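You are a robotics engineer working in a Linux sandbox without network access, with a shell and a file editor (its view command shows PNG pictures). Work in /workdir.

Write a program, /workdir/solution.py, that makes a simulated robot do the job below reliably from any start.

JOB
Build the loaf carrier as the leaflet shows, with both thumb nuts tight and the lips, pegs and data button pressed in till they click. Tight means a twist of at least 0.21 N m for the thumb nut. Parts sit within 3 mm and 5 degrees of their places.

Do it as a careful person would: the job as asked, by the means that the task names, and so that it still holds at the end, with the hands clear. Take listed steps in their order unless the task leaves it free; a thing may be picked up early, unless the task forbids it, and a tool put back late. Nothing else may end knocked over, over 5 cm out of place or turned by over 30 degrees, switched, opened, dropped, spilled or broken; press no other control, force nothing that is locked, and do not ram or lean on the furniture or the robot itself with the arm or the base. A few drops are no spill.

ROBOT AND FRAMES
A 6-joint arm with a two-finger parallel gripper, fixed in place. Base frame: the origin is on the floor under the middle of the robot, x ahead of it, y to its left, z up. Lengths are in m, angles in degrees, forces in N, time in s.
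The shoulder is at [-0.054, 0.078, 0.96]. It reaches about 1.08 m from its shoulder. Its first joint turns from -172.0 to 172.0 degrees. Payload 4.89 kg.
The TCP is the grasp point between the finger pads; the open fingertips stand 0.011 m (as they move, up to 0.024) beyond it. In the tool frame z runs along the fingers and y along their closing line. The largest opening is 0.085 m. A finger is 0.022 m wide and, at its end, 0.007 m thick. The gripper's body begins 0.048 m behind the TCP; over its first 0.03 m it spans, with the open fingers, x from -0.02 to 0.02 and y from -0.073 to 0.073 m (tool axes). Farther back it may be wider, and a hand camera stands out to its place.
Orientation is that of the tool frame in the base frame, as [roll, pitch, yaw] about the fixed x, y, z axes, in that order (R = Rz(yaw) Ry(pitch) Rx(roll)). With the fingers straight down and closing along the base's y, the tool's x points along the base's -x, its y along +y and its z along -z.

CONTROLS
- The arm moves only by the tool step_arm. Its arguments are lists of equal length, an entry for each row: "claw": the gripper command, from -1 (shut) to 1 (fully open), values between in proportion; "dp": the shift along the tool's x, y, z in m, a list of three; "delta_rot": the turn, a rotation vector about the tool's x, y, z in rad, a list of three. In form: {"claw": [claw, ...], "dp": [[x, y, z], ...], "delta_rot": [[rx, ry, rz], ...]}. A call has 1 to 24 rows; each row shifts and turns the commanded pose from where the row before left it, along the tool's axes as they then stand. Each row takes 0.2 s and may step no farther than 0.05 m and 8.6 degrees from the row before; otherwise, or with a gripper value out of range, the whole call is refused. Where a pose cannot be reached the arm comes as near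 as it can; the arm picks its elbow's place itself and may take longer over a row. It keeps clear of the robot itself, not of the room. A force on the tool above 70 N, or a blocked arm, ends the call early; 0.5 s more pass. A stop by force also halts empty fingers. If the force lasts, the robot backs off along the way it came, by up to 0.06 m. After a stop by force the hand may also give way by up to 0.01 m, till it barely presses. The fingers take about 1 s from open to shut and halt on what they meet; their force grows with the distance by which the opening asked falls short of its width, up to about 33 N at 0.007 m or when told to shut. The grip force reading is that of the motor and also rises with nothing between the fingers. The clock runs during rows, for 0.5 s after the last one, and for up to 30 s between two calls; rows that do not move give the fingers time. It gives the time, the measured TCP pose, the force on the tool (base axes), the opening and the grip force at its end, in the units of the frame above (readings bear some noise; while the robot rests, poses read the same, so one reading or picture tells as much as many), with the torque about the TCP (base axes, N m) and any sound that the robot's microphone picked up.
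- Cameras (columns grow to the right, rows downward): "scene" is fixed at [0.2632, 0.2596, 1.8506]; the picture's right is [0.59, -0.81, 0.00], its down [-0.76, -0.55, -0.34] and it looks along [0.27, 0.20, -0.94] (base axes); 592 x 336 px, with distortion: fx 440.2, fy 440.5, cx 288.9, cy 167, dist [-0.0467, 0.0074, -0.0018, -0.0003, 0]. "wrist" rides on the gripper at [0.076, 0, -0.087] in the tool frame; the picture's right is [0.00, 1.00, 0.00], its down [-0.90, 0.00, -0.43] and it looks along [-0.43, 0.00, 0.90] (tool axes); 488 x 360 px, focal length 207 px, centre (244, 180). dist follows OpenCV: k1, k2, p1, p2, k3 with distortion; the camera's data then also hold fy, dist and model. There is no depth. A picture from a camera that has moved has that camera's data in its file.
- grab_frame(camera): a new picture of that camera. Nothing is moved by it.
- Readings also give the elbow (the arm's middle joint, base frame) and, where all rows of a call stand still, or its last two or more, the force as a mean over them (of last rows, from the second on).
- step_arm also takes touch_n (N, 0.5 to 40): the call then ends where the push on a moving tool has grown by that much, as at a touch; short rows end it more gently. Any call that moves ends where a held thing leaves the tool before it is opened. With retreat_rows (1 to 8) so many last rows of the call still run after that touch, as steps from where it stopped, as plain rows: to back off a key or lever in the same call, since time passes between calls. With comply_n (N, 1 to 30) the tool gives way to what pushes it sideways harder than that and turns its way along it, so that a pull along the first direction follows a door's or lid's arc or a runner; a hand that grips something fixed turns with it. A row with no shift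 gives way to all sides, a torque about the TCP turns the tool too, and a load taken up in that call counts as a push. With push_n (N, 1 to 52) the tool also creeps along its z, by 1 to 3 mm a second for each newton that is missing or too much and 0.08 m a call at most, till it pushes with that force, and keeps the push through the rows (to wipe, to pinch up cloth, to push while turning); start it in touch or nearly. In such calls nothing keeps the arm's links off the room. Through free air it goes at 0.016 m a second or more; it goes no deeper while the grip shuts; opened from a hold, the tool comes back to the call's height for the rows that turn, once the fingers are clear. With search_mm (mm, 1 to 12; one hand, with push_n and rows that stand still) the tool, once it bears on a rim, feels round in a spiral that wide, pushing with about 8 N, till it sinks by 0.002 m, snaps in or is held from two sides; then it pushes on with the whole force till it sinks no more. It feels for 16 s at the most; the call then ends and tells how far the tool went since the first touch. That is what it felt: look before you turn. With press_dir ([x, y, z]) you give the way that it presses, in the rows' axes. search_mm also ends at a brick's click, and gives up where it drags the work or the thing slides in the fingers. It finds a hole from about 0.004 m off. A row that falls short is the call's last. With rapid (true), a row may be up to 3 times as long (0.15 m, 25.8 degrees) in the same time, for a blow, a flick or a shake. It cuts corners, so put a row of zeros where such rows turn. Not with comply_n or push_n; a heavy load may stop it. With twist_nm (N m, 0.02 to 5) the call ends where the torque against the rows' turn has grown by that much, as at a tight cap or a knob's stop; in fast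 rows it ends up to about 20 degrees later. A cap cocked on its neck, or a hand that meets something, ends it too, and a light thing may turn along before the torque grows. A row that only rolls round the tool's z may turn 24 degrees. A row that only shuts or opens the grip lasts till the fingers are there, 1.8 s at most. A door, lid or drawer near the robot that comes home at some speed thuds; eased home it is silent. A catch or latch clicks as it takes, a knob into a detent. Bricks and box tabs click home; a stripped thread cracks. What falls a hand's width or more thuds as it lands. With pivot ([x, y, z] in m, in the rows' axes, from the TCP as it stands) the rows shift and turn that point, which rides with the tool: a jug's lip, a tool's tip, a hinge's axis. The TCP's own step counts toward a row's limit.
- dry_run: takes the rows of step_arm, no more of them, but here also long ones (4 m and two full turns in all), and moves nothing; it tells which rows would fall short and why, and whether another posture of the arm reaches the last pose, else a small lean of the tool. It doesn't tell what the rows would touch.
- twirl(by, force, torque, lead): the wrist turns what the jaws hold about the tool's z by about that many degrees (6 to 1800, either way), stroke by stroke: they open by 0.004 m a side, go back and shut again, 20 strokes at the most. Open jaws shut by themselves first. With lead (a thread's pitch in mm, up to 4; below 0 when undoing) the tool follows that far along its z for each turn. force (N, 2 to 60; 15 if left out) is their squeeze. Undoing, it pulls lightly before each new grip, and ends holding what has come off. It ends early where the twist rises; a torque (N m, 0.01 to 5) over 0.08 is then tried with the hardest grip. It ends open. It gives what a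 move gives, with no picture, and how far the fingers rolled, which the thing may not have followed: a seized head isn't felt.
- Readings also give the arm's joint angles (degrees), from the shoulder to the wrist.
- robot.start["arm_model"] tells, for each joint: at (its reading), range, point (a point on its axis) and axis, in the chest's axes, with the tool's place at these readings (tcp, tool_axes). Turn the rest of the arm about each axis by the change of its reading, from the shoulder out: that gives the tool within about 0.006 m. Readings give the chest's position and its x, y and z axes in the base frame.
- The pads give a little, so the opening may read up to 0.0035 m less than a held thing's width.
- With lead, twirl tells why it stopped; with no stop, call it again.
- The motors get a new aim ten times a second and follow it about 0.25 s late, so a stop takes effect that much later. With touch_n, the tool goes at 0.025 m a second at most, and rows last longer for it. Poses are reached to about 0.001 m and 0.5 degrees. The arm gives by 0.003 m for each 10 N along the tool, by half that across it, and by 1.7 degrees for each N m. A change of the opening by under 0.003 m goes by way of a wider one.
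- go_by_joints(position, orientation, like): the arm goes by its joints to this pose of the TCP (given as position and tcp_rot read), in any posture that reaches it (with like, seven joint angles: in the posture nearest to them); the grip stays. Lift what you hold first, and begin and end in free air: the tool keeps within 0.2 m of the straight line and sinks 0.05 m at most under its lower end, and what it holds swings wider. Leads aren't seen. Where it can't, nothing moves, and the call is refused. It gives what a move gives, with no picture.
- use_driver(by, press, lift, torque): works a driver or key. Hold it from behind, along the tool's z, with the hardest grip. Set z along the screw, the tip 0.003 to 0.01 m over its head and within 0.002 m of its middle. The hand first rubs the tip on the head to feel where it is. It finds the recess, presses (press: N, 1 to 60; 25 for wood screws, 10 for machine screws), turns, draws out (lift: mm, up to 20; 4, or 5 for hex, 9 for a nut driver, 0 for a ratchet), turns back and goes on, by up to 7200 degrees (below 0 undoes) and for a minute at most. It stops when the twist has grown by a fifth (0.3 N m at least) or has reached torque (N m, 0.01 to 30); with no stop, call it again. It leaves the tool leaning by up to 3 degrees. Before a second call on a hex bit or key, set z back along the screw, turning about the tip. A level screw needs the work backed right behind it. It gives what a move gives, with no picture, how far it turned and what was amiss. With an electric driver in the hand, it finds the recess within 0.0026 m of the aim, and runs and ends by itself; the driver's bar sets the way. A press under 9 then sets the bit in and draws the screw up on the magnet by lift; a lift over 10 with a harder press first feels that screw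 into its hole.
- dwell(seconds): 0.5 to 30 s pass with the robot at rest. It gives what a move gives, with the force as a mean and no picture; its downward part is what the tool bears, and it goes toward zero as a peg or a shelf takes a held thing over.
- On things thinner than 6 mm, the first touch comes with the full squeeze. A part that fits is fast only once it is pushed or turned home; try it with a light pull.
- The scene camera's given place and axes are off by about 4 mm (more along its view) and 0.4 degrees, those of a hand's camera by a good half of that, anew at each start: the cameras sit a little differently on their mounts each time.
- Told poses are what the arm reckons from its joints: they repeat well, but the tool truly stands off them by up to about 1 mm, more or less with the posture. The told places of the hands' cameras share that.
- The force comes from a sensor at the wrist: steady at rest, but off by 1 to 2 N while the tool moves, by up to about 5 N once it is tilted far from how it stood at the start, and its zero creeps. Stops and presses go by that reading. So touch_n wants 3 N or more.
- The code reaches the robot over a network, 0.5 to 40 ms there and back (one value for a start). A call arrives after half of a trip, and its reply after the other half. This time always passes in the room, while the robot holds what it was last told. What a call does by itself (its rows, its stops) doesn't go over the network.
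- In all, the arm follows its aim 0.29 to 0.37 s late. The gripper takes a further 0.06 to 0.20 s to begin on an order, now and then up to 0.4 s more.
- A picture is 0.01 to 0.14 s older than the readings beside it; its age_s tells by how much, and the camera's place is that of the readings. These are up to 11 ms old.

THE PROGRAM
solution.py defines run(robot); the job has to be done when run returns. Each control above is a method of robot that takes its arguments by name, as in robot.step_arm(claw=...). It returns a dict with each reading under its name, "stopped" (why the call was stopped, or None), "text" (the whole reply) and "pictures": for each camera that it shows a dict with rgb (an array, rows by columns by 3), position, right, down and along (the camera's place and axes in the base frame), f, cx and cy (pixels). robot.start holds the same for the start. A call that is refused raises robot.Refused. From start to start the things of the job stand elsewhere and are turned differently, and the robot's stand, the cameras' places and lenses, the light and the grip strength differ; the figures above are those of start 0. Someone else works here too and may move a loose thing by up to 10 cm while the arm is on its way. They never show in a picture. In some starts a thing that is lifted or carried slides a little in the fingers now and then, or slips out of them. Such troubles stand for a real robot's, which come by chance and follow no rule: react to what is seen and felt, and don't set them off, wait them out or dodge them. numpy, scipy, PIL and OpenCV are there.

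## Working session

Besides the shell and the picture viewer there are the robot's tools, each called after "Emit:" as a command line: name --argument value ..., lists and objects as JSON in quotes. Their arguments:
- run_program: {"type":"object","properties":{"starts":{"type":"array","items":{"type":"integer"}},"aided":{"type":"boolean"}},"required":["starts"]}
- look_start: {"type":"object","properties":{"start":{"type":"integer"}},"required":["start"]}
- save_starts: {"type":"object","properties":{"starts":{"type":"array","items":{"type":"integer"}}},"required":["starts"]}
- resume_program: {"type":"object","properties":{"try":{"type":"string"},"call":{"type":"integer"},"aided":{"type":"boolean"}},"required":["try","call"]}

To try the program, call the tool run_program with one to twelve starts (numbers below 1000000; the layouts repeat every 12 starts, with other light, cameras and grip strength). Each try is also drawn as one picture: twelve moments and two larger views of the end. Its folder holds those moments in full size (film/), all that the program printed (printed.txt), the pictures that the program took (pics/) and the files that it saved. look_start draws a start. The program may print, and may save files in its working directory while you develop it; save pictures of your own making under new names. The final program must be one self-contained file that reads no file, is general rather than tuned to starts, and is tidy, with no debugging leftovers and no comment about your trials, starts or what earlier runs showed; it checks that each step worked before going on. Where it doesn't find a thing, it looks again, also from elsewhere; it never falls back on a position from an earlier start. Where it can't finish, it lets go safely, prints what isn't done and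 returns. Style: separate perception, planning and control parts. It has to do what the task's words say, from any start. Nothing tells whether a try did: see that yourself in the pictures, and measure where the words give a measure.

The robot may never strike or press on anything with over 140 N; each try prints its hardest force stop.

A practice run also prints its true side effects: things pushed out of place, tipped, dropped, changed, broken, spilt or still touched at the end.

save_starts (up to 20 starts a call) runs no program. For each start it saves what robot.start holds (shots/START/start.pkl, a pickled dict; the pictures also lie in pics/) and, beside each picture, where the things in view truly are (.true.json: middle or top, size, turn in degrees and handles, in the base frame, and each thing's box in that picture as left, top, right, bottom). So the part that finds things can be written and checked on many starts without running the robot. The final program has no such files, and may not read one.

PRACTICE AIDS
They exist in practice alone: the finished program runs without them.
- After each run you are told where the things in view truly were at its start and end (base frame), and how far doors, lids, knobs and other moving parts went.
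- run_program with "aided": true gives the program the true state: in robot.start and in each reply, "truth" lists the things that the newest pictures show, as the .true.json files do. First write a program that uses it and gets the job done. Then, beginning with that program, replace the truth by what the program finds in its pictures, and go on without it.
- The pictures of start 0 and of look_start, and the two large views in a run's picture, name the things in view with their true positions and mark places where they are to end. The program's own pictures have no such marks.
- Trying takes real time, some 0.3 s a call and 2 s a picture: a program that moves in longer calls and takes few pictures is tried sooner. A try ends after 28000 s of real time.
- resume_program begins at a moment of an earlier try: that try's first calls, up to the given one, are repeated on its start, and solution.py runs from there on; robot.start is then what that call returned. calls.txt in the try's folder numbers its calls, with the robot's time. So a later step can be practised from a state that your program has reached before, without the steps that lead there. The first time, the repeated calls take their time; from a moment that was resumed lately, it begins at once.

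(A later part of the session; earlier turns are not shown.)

```bash
cd /workdir && cat src/60_grasps.py src/65_strategy.py
```

```text
# ======================================================================
# Planning, part 2: how to hold a part and how to put it in its place
# ======================================================================

BACK_OFF = 0.045        # the straight way along the fingers to and from a part
PULL_OUT = 0.018        # the straight lift that frees a part from its rack
HOVER = 0.02            # height of the last look over the entry
RELEASE = 0.004         # how far each finger opens to let go
ROD_OPENING = 0.03      # the opening with which a tie rod is approached
SIGHT_SLANT = 6.0       # degrees between the fingers and the middle of the camera's free view

Hold = namedtuple('Hold', 'cost tool width lean')
Pick = namedtuple('Pick', 'cost tool opening spin')
Site = namedtuple('Site', 'base goals entry')       # goals are poses on a base thing, if any
Drop = namedtuple('Drop', 'cost goal spin')
Move = namedtuple('Move', 'cost thing pick hold site')


def _holds(anchors, closings, width, bites, lean_cost, approach=-Z):
    """Tool poses in a part's frame. The pads close on an anchor and reach past it by a bite."""
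    leans = [0] + [k * a for a in (7, 15, 25, 35, 45, 55, 70, 90, 120, 135, 150) for k in (1, -1)]
    holds = []
    for (anchor, cost), y, lean, bite in itertools.product(anchors, closings, leans + [180], bites):
        z = turn(y, lean) @ approach
        tcp = np.array(anchor) - z * (fingertip_z(width) - bite)
        cost += lean_cost * abs(lean) + 300 * (bites[0] - bite)
        holds.append(Hold(cost, pose(tcp, np.stack([np.cross(y, z), y, z], 1)), width,
                          angle_between(z, -Z)))
    return holds


def _end_on(hold):
    """Tells whether the camera would look along the part's axis, and not see it slide."""
    return abs(unit(CAMERA_AT - PINCH) @ hold.tool[2, :3]) > np.cos(np.radians(25))


HOLDS = {kind: sorted(holds, key=lambda h: h.cost) for kind, holds in {
    'lip': _holds([((0, y, 0.009), 100 * abs(y)) for y in (0, -0.015, 0.015, -0.03, 0.03)],
                  [X], 0.014, (0.006, 0.003, 0.0, -0.003), 0.05)
    + _holds([((0, y, 0.008), 3) for y in (-0.03, 0.03)], [Z], 0.016, (0.0, -0.003), 0.02, -X),
    'divider': _holds([((0, 0, 0.056), 0), ((-0.024, 0, 0.05), 1), ((0.024, 0, 0.05), 1)],
                      [Y], 0.01, (0.012, 0.006), 0.02)
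    + _holds([((0, 0, 0.042), 5)], [X], 0.08, (0.0, -0.003, -0.006), 0.02),
    'end plate': _holds([((0.009, 0, 0.096), 0), ((-0.004, 0, 0.098), 0.4), ((0.045, 0, 0.098), 1.5),
                         ((-0.046, 0, 0.056), 3), ((-0.053, 0, 0.063), 5), ((0, 0, 0.07), 4)],
                        [Y, -Y], 0.016, (0.016, 0.011, 0.006), 0.015)
    + [h for side in (Y, -Y) for h in
       _holds([((-0.04, 0, 0.038), 6)], [Z, -Z], 0.076, (0.0, -0.003), 0.02, side)],
    'rod': [h for h in _holds([((0, 0, 0.098), 0), ((0, 0, 0.07), 2)], [Y], 0.012,
                              (0.014, 0.005, 0.0, -0.003, -0.005), 0.05) if not _end_on(h)],
    'rail': _holds([((0, y, 0.004), 100 * abs(y)) for y in (0, -0.02, 0.02)],
                   [X], 0.04, (0.008, 0.004, 0.002), 0.1),
    'nut': _holds([((0, 0, 0.013), 0)], [Y], 0.032, (0.006, 0.003, 0.0, -0.003), 0.05),
    'peg': _holds([((0, 0, 0.0205), 0)], [Y], 0.02, (0.0175, 0.008, 0.004, 0.001), 0.05),
    'button': _holds([((0, 0, 0.009), 0)], [Y], 0.024, (0.006, 0.003, 0.0), 0.05),
}.items()}

# For mounting, the fingers point roughly the way of the push. An end plate jams on its
# tie rod unless it is held near the rod, by its tall part.
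MAX_LEAN = {'lip': 35, 'divider': 45, 'end plate': 55, 'rod': 55, 'rail': 15, 'nut': 0,
            'peg': 55, 'button': 55}
MOUNTING_HOLDS = {kind: [h for h in holds if h.lean < MAX_LEAN[kind] + 0.1
                         and (kind != 'end plate' or h.tool[2, 3] > 0.09)]
                  for kind, holds in HOLDS.items()}


@lru_cache(maxsize=None)
def symmetries(kind):
    """The motions, in a part's frame, that leave it as it is."""
    spins = range(0, 360, 15) if kind in ROUND else (0,) if kind == 'end plate' else (0, 180)
    ends = [np.eye(4)] + [pose((0, 0, RAIL_Z), turn(X, 180))] * (kind == 'rod')
    return np.array([pose(R=turn(Z, a)) @ end for end in ends for a in spins])


def backed(tool, by=BACK_OFF):
    return shifted(tool, -by * tool[:3, 2])


def aligned(grip, hold):
    """A part's pose in the tool frame once the closing pads have squared and centred it."""
    anchor = apply(hold.tool, PINCH)
    R = rotation_between(grip[:3, :3] @ hold.tool[:3, 1], Y) @ grip[:3, :3]
    return pose(apply(grip, anchor) * (1, 0, 1) - R @ anchor, R)


def frame_of(site):
    return site.base.T if site.base else np.eye(4)


def from_above(tools, sideways):
    """Tells which tool poses point downward enough, with their closing line about level."""
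    return (tools[..., 2, 2] < -0.3) & (np.abs(tools[..., 2, 1]) < sideways)


class Planner:
    """Chooses grasps and places among the things as they are believed to stand."""

    def __init__(self, chain, things):
        self.chain, self.things = chain, things

    def space(self, opening, load=None, without=()):
        return Space(self.chain, [t for t in self.things if t not in without], opening, load)

    def vantage(self, space, target, distance, yaw, lean):
        """A pose from which the camera sees a target, along a line that leans toward `yaw`."""
        changes = sorted(itertools.product((0, 1, 2, 4), (0, 1, -1, 2, -2, 4, -4), (0, 1, -1, 2, 3)),
                         key=lambda c: np.abs(c).sum())
        for farther, swing, slant in changes:
            R = facing(yaw + 20 * swing, lean + 12 * slant - SIGHT_SLANT)
            sight = facing(yaw + 20 * swing, lean + 12 * slant)[:, 2]
            tool = pose(target - (distance + 0.04 * farther) * sight - R @ CAMERA_AT, R)
            if self.chain.spare(tool)[0] > 0.012 and space.clearance(tool, 0.03) >= 0.03:
                return tool
        return None

    def _strain(self, tools, lift):
        """A cost for poses near the end of the arm's reach (infinite beyond it), and a
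        small one that keeps the last joint near the middle of its range."""
        q, spare = self.chain.joints(tools)
        for by in (-BACK_OFF * tools[:, :3, 2], lift * Z):
            moved = tools.copy()
            moved[:, :3, 3] += by
            spare = np.minimum(spare, self.chain.spare(moved))
        cost = 150 * np.maximum(0.02 - spare, 0) + 0.1 * np.abs(q[:, 5])
        cost += 3 * np.maximum(np.abs(q[:, 5]) - 2.6, 0)
        return np.where(spare > LEAST_SPARE, cost, np.inf)

    @staticmethod
    def _tightness(space, tool, way):
        """A cost for little room round the hand at a pose and on its way; infinite for none."""
        if space.clearance(tool, 0.001, False) < 0.001:
            return np.inf
        least = 0.008
        for T in [shifted(tool, 0.005 * Z)] + way:
            least = space.clearance(T, least, False)
            if least < 0.0012:
                return np.inf
        return 5 * (1 - least / 0.008) ** 2

    @staticmethod
    def _blindness(space, tool, point):
        """A cost for a pose from which other things hide a point from the camera."""
        return float(space.solids.hide(apply(tool, CAMERA_AT), np.array([point]))[0])

    def pick(self, thing, hold, bound=np.inf, skews=(0,)):
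        """The best way to come at a thing for a given hold, or None."""
        spins = symmetries(thing.kind)
        spins = spins[from_above(thing.T @ spins @ hold.tool, 0.65)]
        options = [(turned(T, Z, skew, apply(T, PINCH)), skew, S)
                   for S, T in zip(spins, thing.T @ spins @ hold.tool) for skew in skews]
        if not options:
            return None
        costs = self._strain(np.array([T for T, *_ in options]), PULL_OUT)
        costs += [0.25 * abs(skew) + 0.3 * (1 + T[2, 2]) + 3 * abs(T[2, 1]) for T, skew, _ in options]
        if costs.min() >= bound:
            return None
        best, own = None, thing.solids()
        most = (FULL_OPENING - hold.width) / 2
        margins = sorted({min(m, most) for m in (0.016, 0.011, 0.008, 0.005, 0.003)}, reverse=True)
        shut = self.space(hold.width, without=[thing])
        for i in np.argsort(costs):
            tool, skew, spin = options[i]
            if costs[i] >= bound:
                break
            if any(shut.clearance(shifted(tool, h * Z), 0.001) < 0.001 for h in (0, PULL_OUT)):
                continue
            way = [backed(tool, by) for by in (0.015, 0.03, BACK_OFF)]
            costs[i] += self._blindness(shut, way[-1], thing.middle)
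            for margin in margins:
                if margin > 0.008 and not skew:
                    continue
                space = shut.opened(hold.width + 2 * margin)
                room = min(space.hand.clearance(T, own, 0.008) for T in (tool, way[0]))
                cost = costs[i] + 3 * (1 - room / 0.008) ** 2 if room > 0.002 else np.inf
                if cost < bound:
                    cost += self._tightness(space, tool, way)
                if cost < bound:
                    bound, best = cost, Pick(cost, tool, hold.width + 2 * margin, spin)
        return best

    def _drops(self, kind, grip, site):
        """The tool poses within reach that put a held part on a goal, cheapest first."""
        spins = symmetries(kind)
        tools = frame_of(site) @ np.array(site.goals)[:, None] @ spins @ inverse(grip)
        index = np.argwhere(from_above(tools, 0.2))
        tools = tools[tuple(index.T)]
        costs = self._strain(tools, site.entry + HOVER) + 0.01 * index[:, 0]
        costs += 3 * np.abs(tools[:, 2, 1])
        return [(tools[i], Drop(costs[i], site.goals[index[i, 0]], spins[index[i, 1]]))
                for i in np.argsort(costs) if np.isfinite(costs[i])]

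    def drop(self, thing, grip, width, site, bound=np.inf, slack=0.0):
        """The best way to put a thing, held with a grip, on one of a site's goals; or None.
        The hand may be short of room below it by a slack."""
        shut, best = self.space(width, without=[thing]), None
        space = shut.opened(min(width + 2 * RELEASE, FULL_OPENING))
        for tool, option in self._drops(thing.kind, grip, site):
            if option.cost >= bound:
                break
            tool = shifted(tool, slack * Z)
            if shut.clearance(tool, 0.001) >= 0.001:
                down = [shifted(tool, h * Z) for h in np.arange(site.entry + HOVER, 0.01, -0.03)]
                cost = option.cost + self._blindness(shut, down[0], (down[0] @ grip)[:3, 3])
                cost += self._tightness(space, tool, [backed(tool, 0.02), backed(tool)] + down)
                if cost < bound:
                    bound, best = cost, option._replace(cost=cost)
        return best

    def move(self, thing, site, holds=HOLDS, skews=(0,), bound=np.inf):
        """The cheapest way to take a thing to a site, or None."""
        best = None
        for hold in holds[thing.kind] if site.goals else ():
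            if hold.cost >= bound - 0.3:
                break
            grip = inverse(hold.tool)
            if id(hold) in thing.failed or not self._drops(thing.kind, grip, site):
                continue
            pick = self.pick(thing, hold, bound - hold.cost, skews)
            drop = pick and self.drop(thing, grip, hold.width, site, bound - hold.cost - pick.cost)
            if drop:
                bound = hold.cost + pick.cost + drop.cost
                best = Move(bound, thing, pick, hold, site)
        return best

    def reach_for(self, point, opening, bite, leans, without=()):
        """A pose with room round it whose fingertips reach past a point by a bite, or None."""
        space, outward = self.space(opening, without=without), heading(point - self.chain.base)
        for lean, swing in itertools.product(leans, (0, 30, -30, 60, -60, 90, -90, 135, -135)):
            R = facing(outward + swing, lean)
            tool = pose(point + (bite - fingertip_z(opening)) * R[:, 2], R)
            way = [backed(tool, by) for by in (0.015, 0.03, BACK_OFF)]
            if self._strain(tool[None], 0)[0] < 2 and self._tightness(space, tool, way) < 1.5:
                return tool
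        return None

    def pull(self, scene, rod, shift):
        """A pose that takes the floor by a tie rod, as low as there is room for the pull."""
        beside = self.space(ROD_OPENING, without=[scene.floor] + scene.mounted())
        for height, lean in itertools.product((0.03, 0.06, 0.134), (0, 15, 30, 45)):
            tool = self.reach_for(apply(scene.floor.T, rod + height * Z), ROD_OPENING, 0.008, [lean])
            if tool is not None and beside.passes(Space.line(tool, shifted(tool, shift)), 0.004):
                return tool
        return None

    def over_nut(self, T, yaw=None):
        """The pose that turns a nut at T."""
        yaw = heading(T[:3, 3] - self.chain.base) if yaw is None else yaw
        return pose(apply(T, HOLDS['nut'][0].tool[:3, 3]), facing(yaw))


# ======================================================================
# Planning, part 3: what to move next, and where to
# ======================================================================

EASY = 4.0              # the cost of a move that is not worth preparing for
SKEWS = (0, 5, -5, 10, -10, 15, -15, 20, -20, 30, -30)
GYRATION = 0.044        # m^2; how the floor shares a pull between sliding and turning

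Drag = namedtuple('Drag', 'rod shift poses')


def rank(thing):
    """The quarter turns that a part needs to be upright; half a turn more if it leans."""
    up = thing.T[2, :3]
    if thing.kind in ROUND:
        up = np.array([np.hypot(*up[:2]), 0, abs(up[2]) if thing.kind == 'rod' else up[2]])
    angle, turns = min((angle_between(up, way), turns) for way, turns in RESTS[thing.kind] + [(Z, 0)])
    return turns + 0.5 * (angle > 6)


def dragged(T, point, shift, step=0.004):
    """The floor's poses while one of its points is pulled along a straight line."""
    count = int(np.linalg.norm(shift) / step) + 1
    for _ in range(count):
        side = np.cross(Z, T[:3, :3] @ point)
        spin = side @ shift / count / (GYRATION + side @ side)
        T = shifted(turned(T, Z, np.degrees(spin)), shift / count - spin * side)
        yield T


class Strategy:
    """Decides on the next move."""

    def __init__(self, planner, scene):
        self.planner, self.scene, self.chain = planner, scene, planner.chain

    @staticmethod
    def carrier(scene, kind):
        return Site(scene.floor, scene.free_places(kind), ENTRY[kind])

    def toward_carrier(self, kind):
        """A move that mounts a part of a kind or prepares for that; None if there is none."""
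        site, hard = self.carrier(self.scene, kind), []
        things = sorted(self.scene.loose(kind), key=lambda t: (len(t.failed), rank(t), self._far(t.p)))
        for thing in self.scene.loose(*PLACES):
            if inside_rim(self.scene.floor, thing.middle[:2]) > -0.003 and thing.middle[2] > LOW:
                move = thing.kind == kind and self._mounting(thing, site) or self.parking(thing)
                if move:
                    return move
        for thing in things:
            move = self._mounting(thing, site)
            if move and move.cost < EASY:
                return move
            hard += [move] if move else []
        best = min(hard, key=lambda m: m.cost, default=None)
        if best and best.cost < 1.5 * EASY:
            return best
        in_the_way = (other for thing in things for other in self.burdens(thing) or self.neighbours(thing))
        rightings = (self.parking(thing, upright=True) for thing in things if rank(thing))
        moves = itertools.chain(map(self.parking, in_the_way), rightings, [best], map(self.parking, things))
        return next(filter(None, moves), None)

    def _mounting(self, thing, site):
        if self.burdens(thing) or (thing.kind == 'nut' and rank(thing)):
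            return None
        return self.planner.move(thing, site, MOUNTING_HOLDS)

    def _far(self, point):
        return np.linalg.norm((point - self.chain.base)[:2])

    def _small(self, without):
        return [t for t in self.scene.loose('lip', 'rod', *STUBBY) if t is not without]

    def burdens(self, thing):
        """The small parts that lie on a thing."""
        lifted = Thing(thing.kind, shifted(thing.T, 0.006 * Z))
        return [t for t in self._small(thing) if t.middle[2] > thing.middle[2]
                and overlap(t, [lifted]) > overlap(t, [thing]) + 0.0015]

    def neighbours(self, thing):
        """The small parts so near a thing that they may be in the fingers' way."""
        return [t for t in self._small(thing) if t.kind != 'rod'
                and thing.solids().distance(apply(t.T, t.shape.skin)).min() < 0.025]

    # ---- setting parts aside --------------------------------------------

    def parking(self, thing, upright=False):
        """A move to a place where a part is easier to take, or None."""
        sites = self.parking_sites(thing, 0 if upright else int(np.ceil(rank(thing))))
        for skews, site in itertools.product([(0,)] + [SKEWS] * (not upright), sites):
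            move = self.planner.move(thing, site, skews=skews)
            if move:
                return move
        return None

    def parking_sites(self, thing, most_turns=2):
        """Empty slots of its rack, then free spots of the bench; the more upright the sooner."""
        rack, slots = self.scene.free_slots(thing.kind)
        near = [T for T in slots if self._far(apply(rack.T, T[:3, 3])) < max(0.88, self._far(thing.p) - 0.09)]
        sites = [Site(rack, near, min(ENTRY[thing.kind], 0.012))] if near else []
        spots = self.free_spots(thing)
        for turns in range(most_turns + 1):
            ups = [up for up, r in RESTS[thing.kind] if r == turns]
            goals = [resting(thing.kind, up, spot, yaw) for spot in spots for up in ups
                     for yaw in ((0,) if is_upright_round(thing.kind, up) else range(0, 360, 45))]
            if turns:
                goals = list(itertools.islice((T for T in goals if self._can_right(thing, T)), 8))
            sites += [Site(None, goals, 0.0)] if goals else []
        return sites

    def _can_right(self, thing, T):
        """Tells whether a part that rests at T can be taken with the lean for a quarter turn."""
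        there = Thing(thing.kind, T)
        planner = Planner(self.chain, [t for t in self.scene.things if t is not thing])
        holds = [h for h in HOLDS[thing.kind] if abs(h.lean - 45) < 1 or rank(there) > 1]
        return any(planner.pick(there, hold, EASY) for hold in holds[:40])

    def free_spots(self, thing, least=0.02):
        """Spots of the bench within easy reach that have room round them now and later."""
        scene = self.scene
        size = np.linalg.norm(thing.shape.skin - thing.shape.middle, axis=1).max()
        points = scene.bench.mean(axis=0)[0] + grid((0.6, 0.02), (1.0, 0.02))
        reach = np.linalg.norm(points - self.chain.base[:2], axis=1)
        edge = np.array([within(scene.bench, p) for p in points])
        usable = (reach > 0.36) & (reach < 0.78) & (edge > size + 0.035)
        points, edge = points[usable], edge[usable]
        solids = Solids.join([t.solids() for t in scene.things if t is not thing] + [self.swept()])
        room = np.min([solids.distance(np.column_stack([points, np.full(len(points), z)]))
                       for z in (LOW, LOW + 0.05)], axis=0) - size
        merit = (np.minimum(room, 0.07) + 0.3 * np.minimum(edge, 0.25)
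                 - 0.04 * np.linalg.norm(points - thing.middle[:2], axis=1))
        spots = []
        for i in np.argsort(-merit):
            if room[i] > least and len(spots) < 4 and all(np.linalg.norm(points[i] - s) > 0.06
                                                          for s in spots):
                spots.append(points[i])
        return spots

    def emptiest_spot(self, thing):
        return next(iter(self.free_spots(thing, -1.0)), thing.middle[:2])

    # ---- looking ahead --------------------------------------------------

    def _upright_reach(self, point):
        return self.chain.spare(pose(point, facing(heading(point - self.chain.base))))[0]

    def _nut_reach(self, floor):
        """The reach to spare for turning each nut from straight above."""
        return [self._upright_reach(apply(floor, np.add(p, (0, 0, 0.03 + BACK_OFF)))) for p in PLACES['nut']]

    def drag(self):
        """How to pull the floor by a tie rod till both are within reach; None if they are."""
        floor = self.scene.floor
        now = self._nut_reach(floor.T)
        if min(now) > 0.006:
            return None
        rod = np.array(PLACES['nut'][np.argmin(now)]) * (1, 1, 0)
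        fixed = Solids.join(t.solids() for t in self.scene.loose(*FIXTURES[1:], 'rest'))
        rim = floor.shape.solids.subset([0]).skin(0.01)
        wanted = min(0.006, fixed.distance(apply(floor.T, rim)).min() - 0.001)
        best, least = None, np.inf
        for angle in range(100, 261, 10):
            way, poses = floor.T[:3, :3] @ turn(Z, angle) @ X, []
            for T in dragged(floor.T, rod, 0.14 * way):
                if fixed.distance(apply(T, rim)).min() < wanted:
                    break
                poses.append(T)
                shift, spin = gap(floor.T, T)
                cost = shift + 0.002 * spin + 20 * max(0.013 - min(self._nut_reach(T)), 0)
                if cost < least:
                    best, least = Drag(rod, apply(T, rod) - apply(floor.T, rod), list(poses)), cost
        return best

    def swept(self):
        """The room that the floor takes up on its way to where it is to end."""
        drag, plate = self.drag(), SHAPES['floor'].solids.subset([0])
        return Solids.join(plate.moved(T) for T in (drag.poses if drag else ()))

    def in_floors_way(self):
        swept = self.swept()
        return [t for t in self._small(None) if t.p[2] < LOW - 0.002
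                and swept.distance(apply(t.T, t.shape.skin)).min() < 0.012]

    def shut_in_later(self, thing):
        """Tells whether a nut, peg or button will be hard to mount once the fence stands."""
        kinds = ('lip', 'divider', 'end plate', 'rod', 'rail')
        later = Scene([t for t in self.scene.things if t.kind not in kinds and t.place is None])
        for kind in kinds:
            later.things += [Thing(kind, self.scene.floor.T @ pose(p)) for p in PLACES[kind]]
        planner, site = Planner(self.chain, later.things), self.carrier(later, thing.kind)
        if rank(thing) and thing.kind == 'nut':
            site = Site(None, [resting('nut', Z, spot) for spot in self.free_spots(thing)], 0.0)
            return planner.move(thing, site, bound=2 * EASY) is None
        return planner.move(thing, site, MOUNTING_HOLDS, bound=1.5 * EASY) is None
```

```bash
cd /workdir && cat src/70_arm.py src/75_hand.py
```

```text
# ======================================================================
# Control, part 1: the arm
# ======================================================================

class Trouble(Exception):
    """A step has not gone as planned; `where` is a point that is worth another look."""

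    def __init__(self, what, where=None):
        super().__init__(what)
        self.where = where


class Impasse(Exception):
    """The job cannot be finished."""


class Arm:
    """Turns poses into rows, and keeps track of the pose that the arm has been told."""

    def __init__(self, robot):
        self.robot = robot
        self.heard = ''
        self.held = None            # the width of what the fingers should be holding
        self._read(robot.start)
        self.aim = self.tool
        self.order_opening(self.opening)

    def order_opening(self, opening):
        """Sets the opening that goes with the next rows."""
        self.claw = float(np.clip(2 * opening / FULL_OPENING - 1, -1, 1))

    def _read(self, reply):
        R = Rotation.from_euler('xyz', reply['tcp_rot'], degrees=True).as_matrix()
        self.tool = pose(reply['position'], R)
        self.force, self.torque = np.array(reply['force']), np.array(reply['torque'])
        self.opening = reply['width']
        self.heard += f" {reply.get('heard', '')}"
        return reply.get('stopped') or ('out of reach' if 'out of reach' in reply['text'] else None)

    def _rows(self, poses):
        steps = np.array([difference(a, b) for a, b in zip([self.aim] + poses, poses)])
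        return {'claw': [self.claw] * len(poses), 'dp': steps[:, :3].tolist(),
                'delta_rot': steps[:, 3:].tolist()}

    def _thinned(self, path, stride):
        """As few poses of a dense path as the rows allow, with a gentle start and end."""
        rows, last = [], self.aim
        for i, T in enumerate(path):
            to_go = gap(T, path[-1])[0]
            limit = min(stride, 0.012 * (len(rows) + 1), 0.012 + 0.5 * to_go)
            ahead = gap(last, path[i + 1]) if i + 1 < len(path) else (np.inf, np.inf)
            if ahead[0] > limit or ahead[1] > 8.4:
                rows.append(T)
                last = T
        return rows

    def run(self, poses, **options):
        """Runs one row per pose. Returns why the arm stopped early, or None."""
        for i in range(0, len(poses), 24):
            chunk = poses[i:i + 24]
            stop = self._read(self.robot.step_arm(**self._rows(chunk), **options))
            if stop and "on the row's line" in stop:
                way = chunk[-1][:3, 3] - self.aim[:3, 3]
                share = (self.tool[:3, 3] - self.aim[:3, 3]) @ way / max(way @ way, 1e-8)
                self.aim = blend(self.aim, chunk[-1], share)
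            else:
                self.aim = self.tool if stop or 'push_n' in options else chunk[-1]
            if self.held and self.opening < self.held - 0.003:
                raise Trouble('a part has slipped in the fingers', self.tool[:3, 3])
            if stop:
                return stop
        return None

    def follow(self, path):
        rows = self._thinned(path, 0.045)
        return self.run(rows + rows[-1:] * 2)

    def straight(self, goal, step=0.01, rest=0, **options):
        distance, angle = gap(self.aim, goal)
        count = int(max(distance / step, angle / 8)) + 1
        rows = [blend(self.aim, goal, s) for s in np.linspace(0, 1, count + 1)[1:]]
        return self.run(rows + rows[-1:] * rest, **options)

    def level_with(self, z):
        return shifted(self.aim, (z - self.aim[2, 3]) * Z)

    def resync(self):
        """At rest in free air the tool stands where it has been told to."""
        distance, angle = gap(self.aim, self.tool)
        if distance > 0.002 or angle > 1.0:
            self.aim = self.tool

    def settle(self, goal):
        """Goes to a pose close by and corrects the aim once, as the joints stick a little."""
        self.straight(goal, rest=1)
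        distance, angle = gap(self.tool, goal)
        if distance > 0.0005 or angle > 0.25:
            self.straight(nudged(self.aim, 0.8 * difference(self.tool, goal)), rest=1)

    def search(self):
        """Feels round in a spiral, pushing straight down, till the held part sinks."""
        self.run([self.aim] * 2, push_n=3, search_mm=4, press_dir=(-self.aim[2, :3]).tolist())

    def set_opening(self, opening):
        self.held = None
        self.order_opening(opening)
        self.run([self.aim])

    def twirl(self, degrees, torque):
        """Turns a nut. Tells whether the twist has risen to the torque."""
        stop = self._read(self.robot.twirl(by=degrees, lead=PITCH * np.sign(degrees), torque=torque))
        self.aim = self.tool
        self.order_opening(self.opening)
        return bool(stop) and 'rose to the torque' in stop


# ======================================================================
# Control, part 2: fitting a held part by feel
# ======================================================================

GIVE = 3000.0           # N/m; how the arm gives along the tool
PROBES = {'peg': (7, 20), 'button': (7, 20), 'rail': (8, 14), 'end plate': (7, 12, 17)}
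ON_THREAD = 0.0105      # a nut that stands lower than this is past the end of its rod
RAIL_BLOCKED = 0.33     # N m about the TCP when one end of the rail bears on a tie rod
PAST_THREAD = 0.112     # an end plate that stands lower than this is on the plain part of its rod


def pecks(pitch, count):
    """Offsets on a honeycomb, nearest first; the first coordinate is the less certain one."""
    points = [(i + j / 2, 0.866 * j) for i in range(-5, 6) for j in range(-3, 4)]
    return pitch * np.array(sorted(points, key=lambda p: np.hypot(p[0] / 1.5, p[1]))[:count])


class Fitter:
    """Brings a held part down to its seat; `seat` is the tool's pose once it is there."""

    def __init__(self, arm, thing, seat, entry):
        self.arm, self.thing, self.seat, self.entry = arm, thing, seat, entry
        self.goal = seat @ thing.grip
        self.slack = 0.0025 if thing.kind == 'rail' else 0.004
        self.hindered = False

    @property
    def height(self):
        return self.arm.tool[2, 3] - self.seat[2, 3]

    def _trouble(self, what):
        return Trouble(f'the {self.thing.kind} {what}', self.goal[:3, 3])

    def lower(self, height, force, step=0.002):
        """Goes down to a height over the seat, or till it pushes with a force."""
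        return self.arm.straight(self.arm.level_with(self.seat[2, 3] + height), step, touch_n=force)

    def push(self, height=0.0, step=0.002):
        """Pushes down with rising forces. Tells whether the part has got to a height."""
        for force in PROBES.get(self.thing.kind, (7, 10)):
            self.lower(height - 0.003 - force / GIVE, force, step)
            if self.height < height + self.slack:
                return True
        self.hindered = True
        return False

    def work_in(self, height=0.0, step=0.002):
        """Pushes down to a height, feeling round for the hole wherever the part bears on a rim."""
        last = np.inf
        while not self.push(height, step):
            if self.height > last - 0.002:
                raise self._trouble('does not go in')
            last = self.height
            self.arm.search()

    def peck(self, starts, attempt):
        """Makes an attempt from one pose after the other, till one of them works."""
        arm = self.arm
        for i, start in enumerate(starts):
            if i:
                arm.straight(arm.level_with(start[2, 3]), 0.006)
                arm.straight(start)
            if attempt():
                return
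        raise self._trouble('does not go in')

    def line_up(self, tool):
        self.arm.straight(tool, 0.004, touch_n=7)
        if self.arm.tool[2, 3] > tool[2, 3] + 0.003:
            raise self._trouble('meets something too early')
        self.arm.settle(tool)

    def set_down(self):
        """Stands the part on a flat surface."""
        self.line_up(shifted(self.seat, 0.01 * Z))
        self.lower(-0.012, 4)

    def insert(self):
        kind = self.thing.kind
        if kind == 'rail':
            self.thread_rail()
        else:
            self.line_up(shifted(self.seat, (self.entry + 0.005) * Z))
        if kind == 'nut':
            across = unit(self.arm.aim[:3, 0] * (1, 1, 0))
            self.peck([shifted(self.arm.aim, a * across + b * np.cross(Z, across))
                       for a, b in pecks(0.0012, 9)], self.roll_on)
        elif self.entry == TIE_TOP:
            self.thread_plate()
        else:
            self.work_in()

    def click(self):
        """Presses ever harder till the part clicks. Tells whether it has."""
        for force in (15, 25, 33):
            if 'snap' not in self.arm.heard:
                self.lower(-0.003 - force / GIVE, force)
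        return 'snap' in self.arm.heard

    def roll_on(self):
        """Rolls a nut, pushing lightly, till it sinks to where the thread takes it."""
        arm = self.arm
        self.lower(0.003, 4)
        axis = apply(arm.aim, self.thing.grip[:3, 3])
        arm.run([turned(arm.aim, Z, -8 * k, axis) for k in range(1, 12)], push_n=5)
        return self.height < ON_THREAD

    def thread_plate(self):
        """Puts an end plate over its tie rod, slides it down and swings it on to the dowel."""
        self.work_in(PAST_THREAD)
        self.work_in(DOWEL_HEIGHT + 0.01, 0.005)
        rod, start = apply(self.goal, (FENCE_X, 0, 0)), self.arm.level_with(self.seat[2, 3] + 0.02)
        self.peck([turned(start, Z, swing, rod) for swing in (0, 0.8, -0.8, 1.6, -1.6, 2.6, -2.6)],
                  self.push)

    def thread_rail(self):
        """Puts the rail over the tie rods, one end after the other. An end that bears on
        its rod shows as a torque, long before the force is large enough to be felt."""
        arm, across, along = self.arm, self.goal[:3, 0], self.goal[:3, 1]
        end = apply(self.goal, (0, END_Y, 0))

        def slanted(tool, drop):
            return turned(tool, across, np.degrees(drop / (2 * END_Y)), end + self.entry * Z)

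        def sinks(pose_at):
            free, start = arm.torque @ across, arm.aim
            for depth in (0.003, 0.005, 0.007, 0.009):
                arm.run([pose_at(start, depth)])
                if abs(arm.torque @ across - free) > RAIL_BLOCKED:
                    return False
            return True

        self.line_up(slanted(shifted(self.seat, (self.entry + 0.003) * Z), -0.009))
        self.peck([shifted(arm.aim, a * across + b * along) for a, b in pecks(0.0009, 23)],
                  lambda: sinks(lambda tool, depth: shifted(tool, -depth * Z)))
        self.peck([shifted(turned(arm.aim, Z, np.degrees(a / (2 * END_Y)), end), 0.4 * b * along)
                   for a, b in pecks(0.0009, 23)], lambda: sinks(slanted))


# ======================================================================
# Control, part 3: taking, carrying and fastening parts
# ======================================================================

TIGHT = 0.3             # N m
NUT_OPENING = 0.048


class Hand:
    """Moves about the scene and works on it, checking each step."""

    def __init__(self, arm, eyes, planner, scene):
        self.arm, self.eyes, self.planner, self.scene = arm, eyes, planner, scene
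        self.load = self.grip = self.site = None
        self.tries = 0

    def space(self, opening=None):
        return self.planner.space(self.arm.opening if opening is None else opening, self.load)

    def go(self, goal, opening=None):
        """Goes to a pose round all that is known, opening or shutting empty fingers meanwhile."""
        arm, space = self.arm, self.space(opening)
        if opening is not None and space.clearance(arm.aim, 0.005) < 0.004:
            self.rise()
        path = space.route(arm.aim, goal)
        if path is None:
            self.rise()
            path = space.route(arm.aim, goal)
        if path is None:
            raise Trouble('there is no free way')
        if opening is not None:
            arm.order_opening(opening)
        if arm.follow(path):
            raise Trouble('the arm was stopped on its way', arm.tool[:3, 3])
        arm.resync()

    def rise(self, by=0.05, step=0.012):
        self.arm.straight(self.space().climb(self.arm.aim, by)[-1], step, rest=1)

    def back_off(self):
        self.arm.aim = self.arm.tool
        self.arm.straight(backed(self.arm.aim), 0.012, rest=2)

    def close_on(self, tool, width, name, slack=0.003):
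        """Comes in along the fingers and shuts them on something of a given width."""
        arm, opening = self.arm, self.arm.opening
        arm.straight(backed(tool, 0.034))
        arm.straight(tool, 0.005, touch_n=8)
        fault = 'out of reach or blocked' if gap(arm.tool, tool)[0] > 0.003 else None
        if not fault:
            arm.set_opening(0.0)
            fault = None if -0.004 < arm.opening - width < slack else 'not between the fingers'
        if fault:
            arm.set_opening(opening)
            self.back_off()
            raise Trouble(f'the {name} is {fault}', tool[:3, 3])

    # ---- carrying -------------------------------------------------------

    def carry(self, move):
        self.take(move.thing, move.pick, move.hold)
        self.deliver(move.site)

    def take(self, thing, pick, hold):
        arm, eyes = self.arm, self.eyes
        thing.T = thing.T @ pick.spin
        relative = inverse(thing.T) @ pick.tool
        self.go(backed(pick.tool), pick.opening)
        view = eyes.look()
        if eyes.shows(view, thing) and eyes.track(thing, [view]) < thing.doubt:
            thing.doubt -= 0.15
            raise Trouble(f'the {thing.kind} does not look as expected', thing.middle)
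        thing.failed.add(id(hold))
        skew = angle_between(relative[:3, 1], hold.tool[:3, 1])
        self.close_on(thing.T @ relative, hold.width, thing.kind, 0.003 + 0.0006 * skew)
        thing.grip = aligned(inverse(arm.tool) @ thing.T, hold)
        self.load, self.grip, self.site, self.tries = thing, Grip(thing, self.scene.things), None, 0
        arm.held = min(hold.width, arm.opening)
        arm.straight(shifted(arm.aim, PULL_OUT * Z), 0.006, rest=2)
        for _ in range(4):
            if arm.opening > hold.width + 0.002:        # still held askew by its slot
                self.grip.touched = True
                self.rise(0.01, 0.003)
        self.grip.update(eyes.look())

    def deliver(self, site):
        """Puts the held part on one of a site's goals and lets it go."""
        arm, thing, self.site = self.arm, self.load, site
        drop = self.hover(site)
        goal = frame_of(site) @ drop.goal @ drop.spin
        fitter = Fitter(arm, thing, goal @ inverse(thing.grip), site.entry)
        mounting, arm.heard, clicked = site.base is self.scene.floor, '', False
        try:
            fitter.insert() if site.entry else fitter.set_down()
            if mounting and thing.kind in SNAPS:
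                clicked = fitter.click()
                if not clicked and not self.tries and fitter.height < 0.001:
                    raise Trouble(f'the {thing.kind} does not click', goal[:3, 3])
            elif fitter.hindered:
                self.check_grip(goal)
        except Trouble:
            arm.held, self.grip.touched = None, True
            arm.straight(arm.level_with(fitter.seat[2, 3] + site.entry + HOVER), 0.008)
            raise
        self.let_go(goal)
        if mounting:
            self.scene.mount(thing, drop.goal, clicked)
        if mounting and thing.kind == 'nut':
            return self.tighten(thing)
        self.back_off()
        if mounting:
            self.check_seat(thing)
        elif self.eyes.track(thing, [self.eyes.look()]) < GOOD_MATCH:
            raise Trouble(f'the {thing.kind} is not seen as it was put', thing.middle)

    def way_down(self, site):
        """How the part, as it is held now, can be put on one of a site's goals; or None."""
        return self.planner.drop(self.load, self.load.grip, self.arm.opening, site, slack=0.002)

    def hover(self, site):
        """Holds the part over its goal, and looks at both till they are as expected."""
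        thing, eyes = self.load, self.eyes
        for _ in range(4):
            drop = self.way_down(site)
            if drop is None:
                raise Trouble(f'the {thing.kind} cannot be put down as it is held')

            def over():
                seat = frame_of(site) @ drop.goal @ drop.spin @ inverse(thing.grip)
                return shifted(seat, (site.entry + HOVER) * Z)

            self.go(over())
            view = eyes.look()
            self.grip.update(view)
            if site.base is self.scene.floor:
                self.check_floor(view, thing.shape.solids.moved(site.base.T @ drop.goal))
            distance, angle = gap(over(), self.arm.tool)
            if distance < 0.006 and angle < 3:
                return drop
        raise Trouble(f'the {thing.kind} keeps moving in the fingers')

    def let_go(self, at):
        self.arm.set_opening(self.arm.opening + 2 * RELEASE)
        self.arm.aim = self.arm.tool
        self.load.T, self.load.grip, self.load.failed = at, None, set()
        self.load = None

    def put_down(self, point):
        """Lowers the part as it is held over a point of the bench, and lets go at the touch."""
        arm, thing = self.arm, self.load
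        R = turn(Z, heading(point - self.planner.chain.base[:2]) - heading(-arm.aim[:3, 0]))
        R = R @ arm.aim[:3, :3]
        low = thing.shape.extent(R @ thing.grip[:3, :3])[0][2] + (R @ thing.grip[:3, 3])[2]
        self.go(pose((*point, BENCH_Z + 0.06 - min(low, -0.03)), R))
        arm.straight(arm.level_with(BENCH_Z), 0.004, touch_n=4)
        self.let_go(arm.tool @ thing.grip)
        self.back_off()
        raise Trouble(f'the {thing.kind} has been put down unsteadily', thing.middle)

    def take_stock(self):
        """After a setback: finds out whether the part is still held, and strikes it off if not."""
        arm = self.arm
        if self.load:
            arm.held = None
            arm.run([arm.aim] * 3)
            if arm.opening > 0.004:
                arm.held = arm.opening
            else:
                self.scene.things.remove(self.load)
                self.load = None
        arm.resync()

    # ---- checking and fastening -----------------------------------------

    def check_grip(self, goal):
        """Makes sure that the held part has gone in, and has not just slid in the fingers."""
        self.grip.touched = True
        self.grip.update(self.eyes.look())
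        distance, angle = gap(self.arm.tool @ self.load.grip, goal)
        if distance > 0.006 or angle > 5:
            raise Trouble(f'the {self.load.kind} has slid in the fingers', goal[:3, 3])

    def check_floor(self, view, focus=None):
        if self.eyes.track_floor([view], focus=focus) < FLOOR_MATCH:
            raise Trouble('the floor is not where it was', self.scene.floor.p)

    def height_of(self, thing):
        """How far a mounted part stands over its seat."""
        view = self.eyes.look()
        self.check_floor(view)
        height = self.eyes.height(thing, [view])
        if height is None:
            raise Trouble(f'the {thing.kind} is not seen in its place', thing.middle)
        return height

    def check_seat(self, thing):
        if self.height_of(thing) > SEATED and thing.kind not in SNAPS:
            thing.fast = False

    def fasten(self, thing):
        if thing.kind == 'nut':
            above = self.planner.over_nut(shifted(thing.T, 0.007 * Z))
            self.go(backed(above), NUT_OPENING)
            self.tighten(thing)
        else:
            self.press(thing)

    def press(self, thing):
        """Presses a part home with the shut fingertips. If it will not go, it counts as loose."""
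        arm = self.arm
        top = apply(thing.T, (0, 0, thing.shape.skin[:, 2].max()))
        tool = self.planner.reach_for(top + 0.008 * Z, 0.0, 0.0, (0, 15, 30), without=[thing])
        if tool is None:
            raise Trouble(f'the {thing.kind} cannot be pressed')
        self.go(shifted(tool, 0.03 * Z), 0.0)
        arm.heard, force = '', 38 if thing.kind in SNAPS else 12
        arm.straight(shifted(tool, -(0.011 + force / GIVE) * Z), 0.003, touch_n=force)
        arm.straight(shifted(tool, 0.04 * Z), rest=2)
        height = self.height_of(thing)
        thing.fast = 'snap' in arm.heard or height < (SEATED / 2 if thing.kind in SNAPS else SEATED)
        if not thing.fast:
            thing.place, thing.T = None, shifted(thing.T, height * Z)

    def tighten(self, nut):
        """Screws a nut down from its rod's end till the twist rises and it sits on the rail."""
        arm, tight = self.arm, False
        arm.set_opening(NUT_OPENING)
        try:
            for _ in range(8):
                height = self.height_of(nut)
                if tight and height < SEATED:
                    nut.fast = True
                    return
                tool = self.planner.over_nut(shifted(nut.T, height * Z), heading(-arm.aim[:3, 0]))
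                if gap(arm.tool, tool)[0] > 0.01 and arm.straight(backed(tool, 0.004), 0.005, touch_n=8):
                    break
                arm.settle(tool)
                if tight:
                    arm.twirl(-270, 2 * TIGHT)
                tight = arm.twirl(1800, TIGHT)
            raise Trouble('the nut does not get tight', nut.middle)
        finally:
            last_joint = np.degrees(self.planner.chain.joints(arm.aim)[0][0, 5])
            arm.straight(turned(backed(arm.aim), Z, 0.15 * last_joint), rest=1)

    def pull_floor(self, drag):
        """Takes the floor by a tie rod and slides it over the bench."""
        arm, floor = self.arm, self.scene.floor
        tool = self.planner.pull(self.scene, drag.rod, drag.shift)
        if tool is None:
            raise Trouble('the tie rod cannot be taken')
        relative = inverse(floor.T) @ tool
        self.go(backed(tool), ROD_OPENING)
        self.check_floor(self.eyes.look())
        self.close_on(floor.T @ relative, 0.008, 'tie rod')
        before = arm.tool[:3, 3]
        arm.straight(shifted(arm.aim, drag.shift), 0.004, touch_n=35)
        *_, after = dragged(floor.T, drag.rod, (arm.tool[:3, 3] - before) * (1, 1, 0))
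        self.scene.set_floor(after)
        arm.set_opening(ROD_OPENING)
        self.back_off()
```

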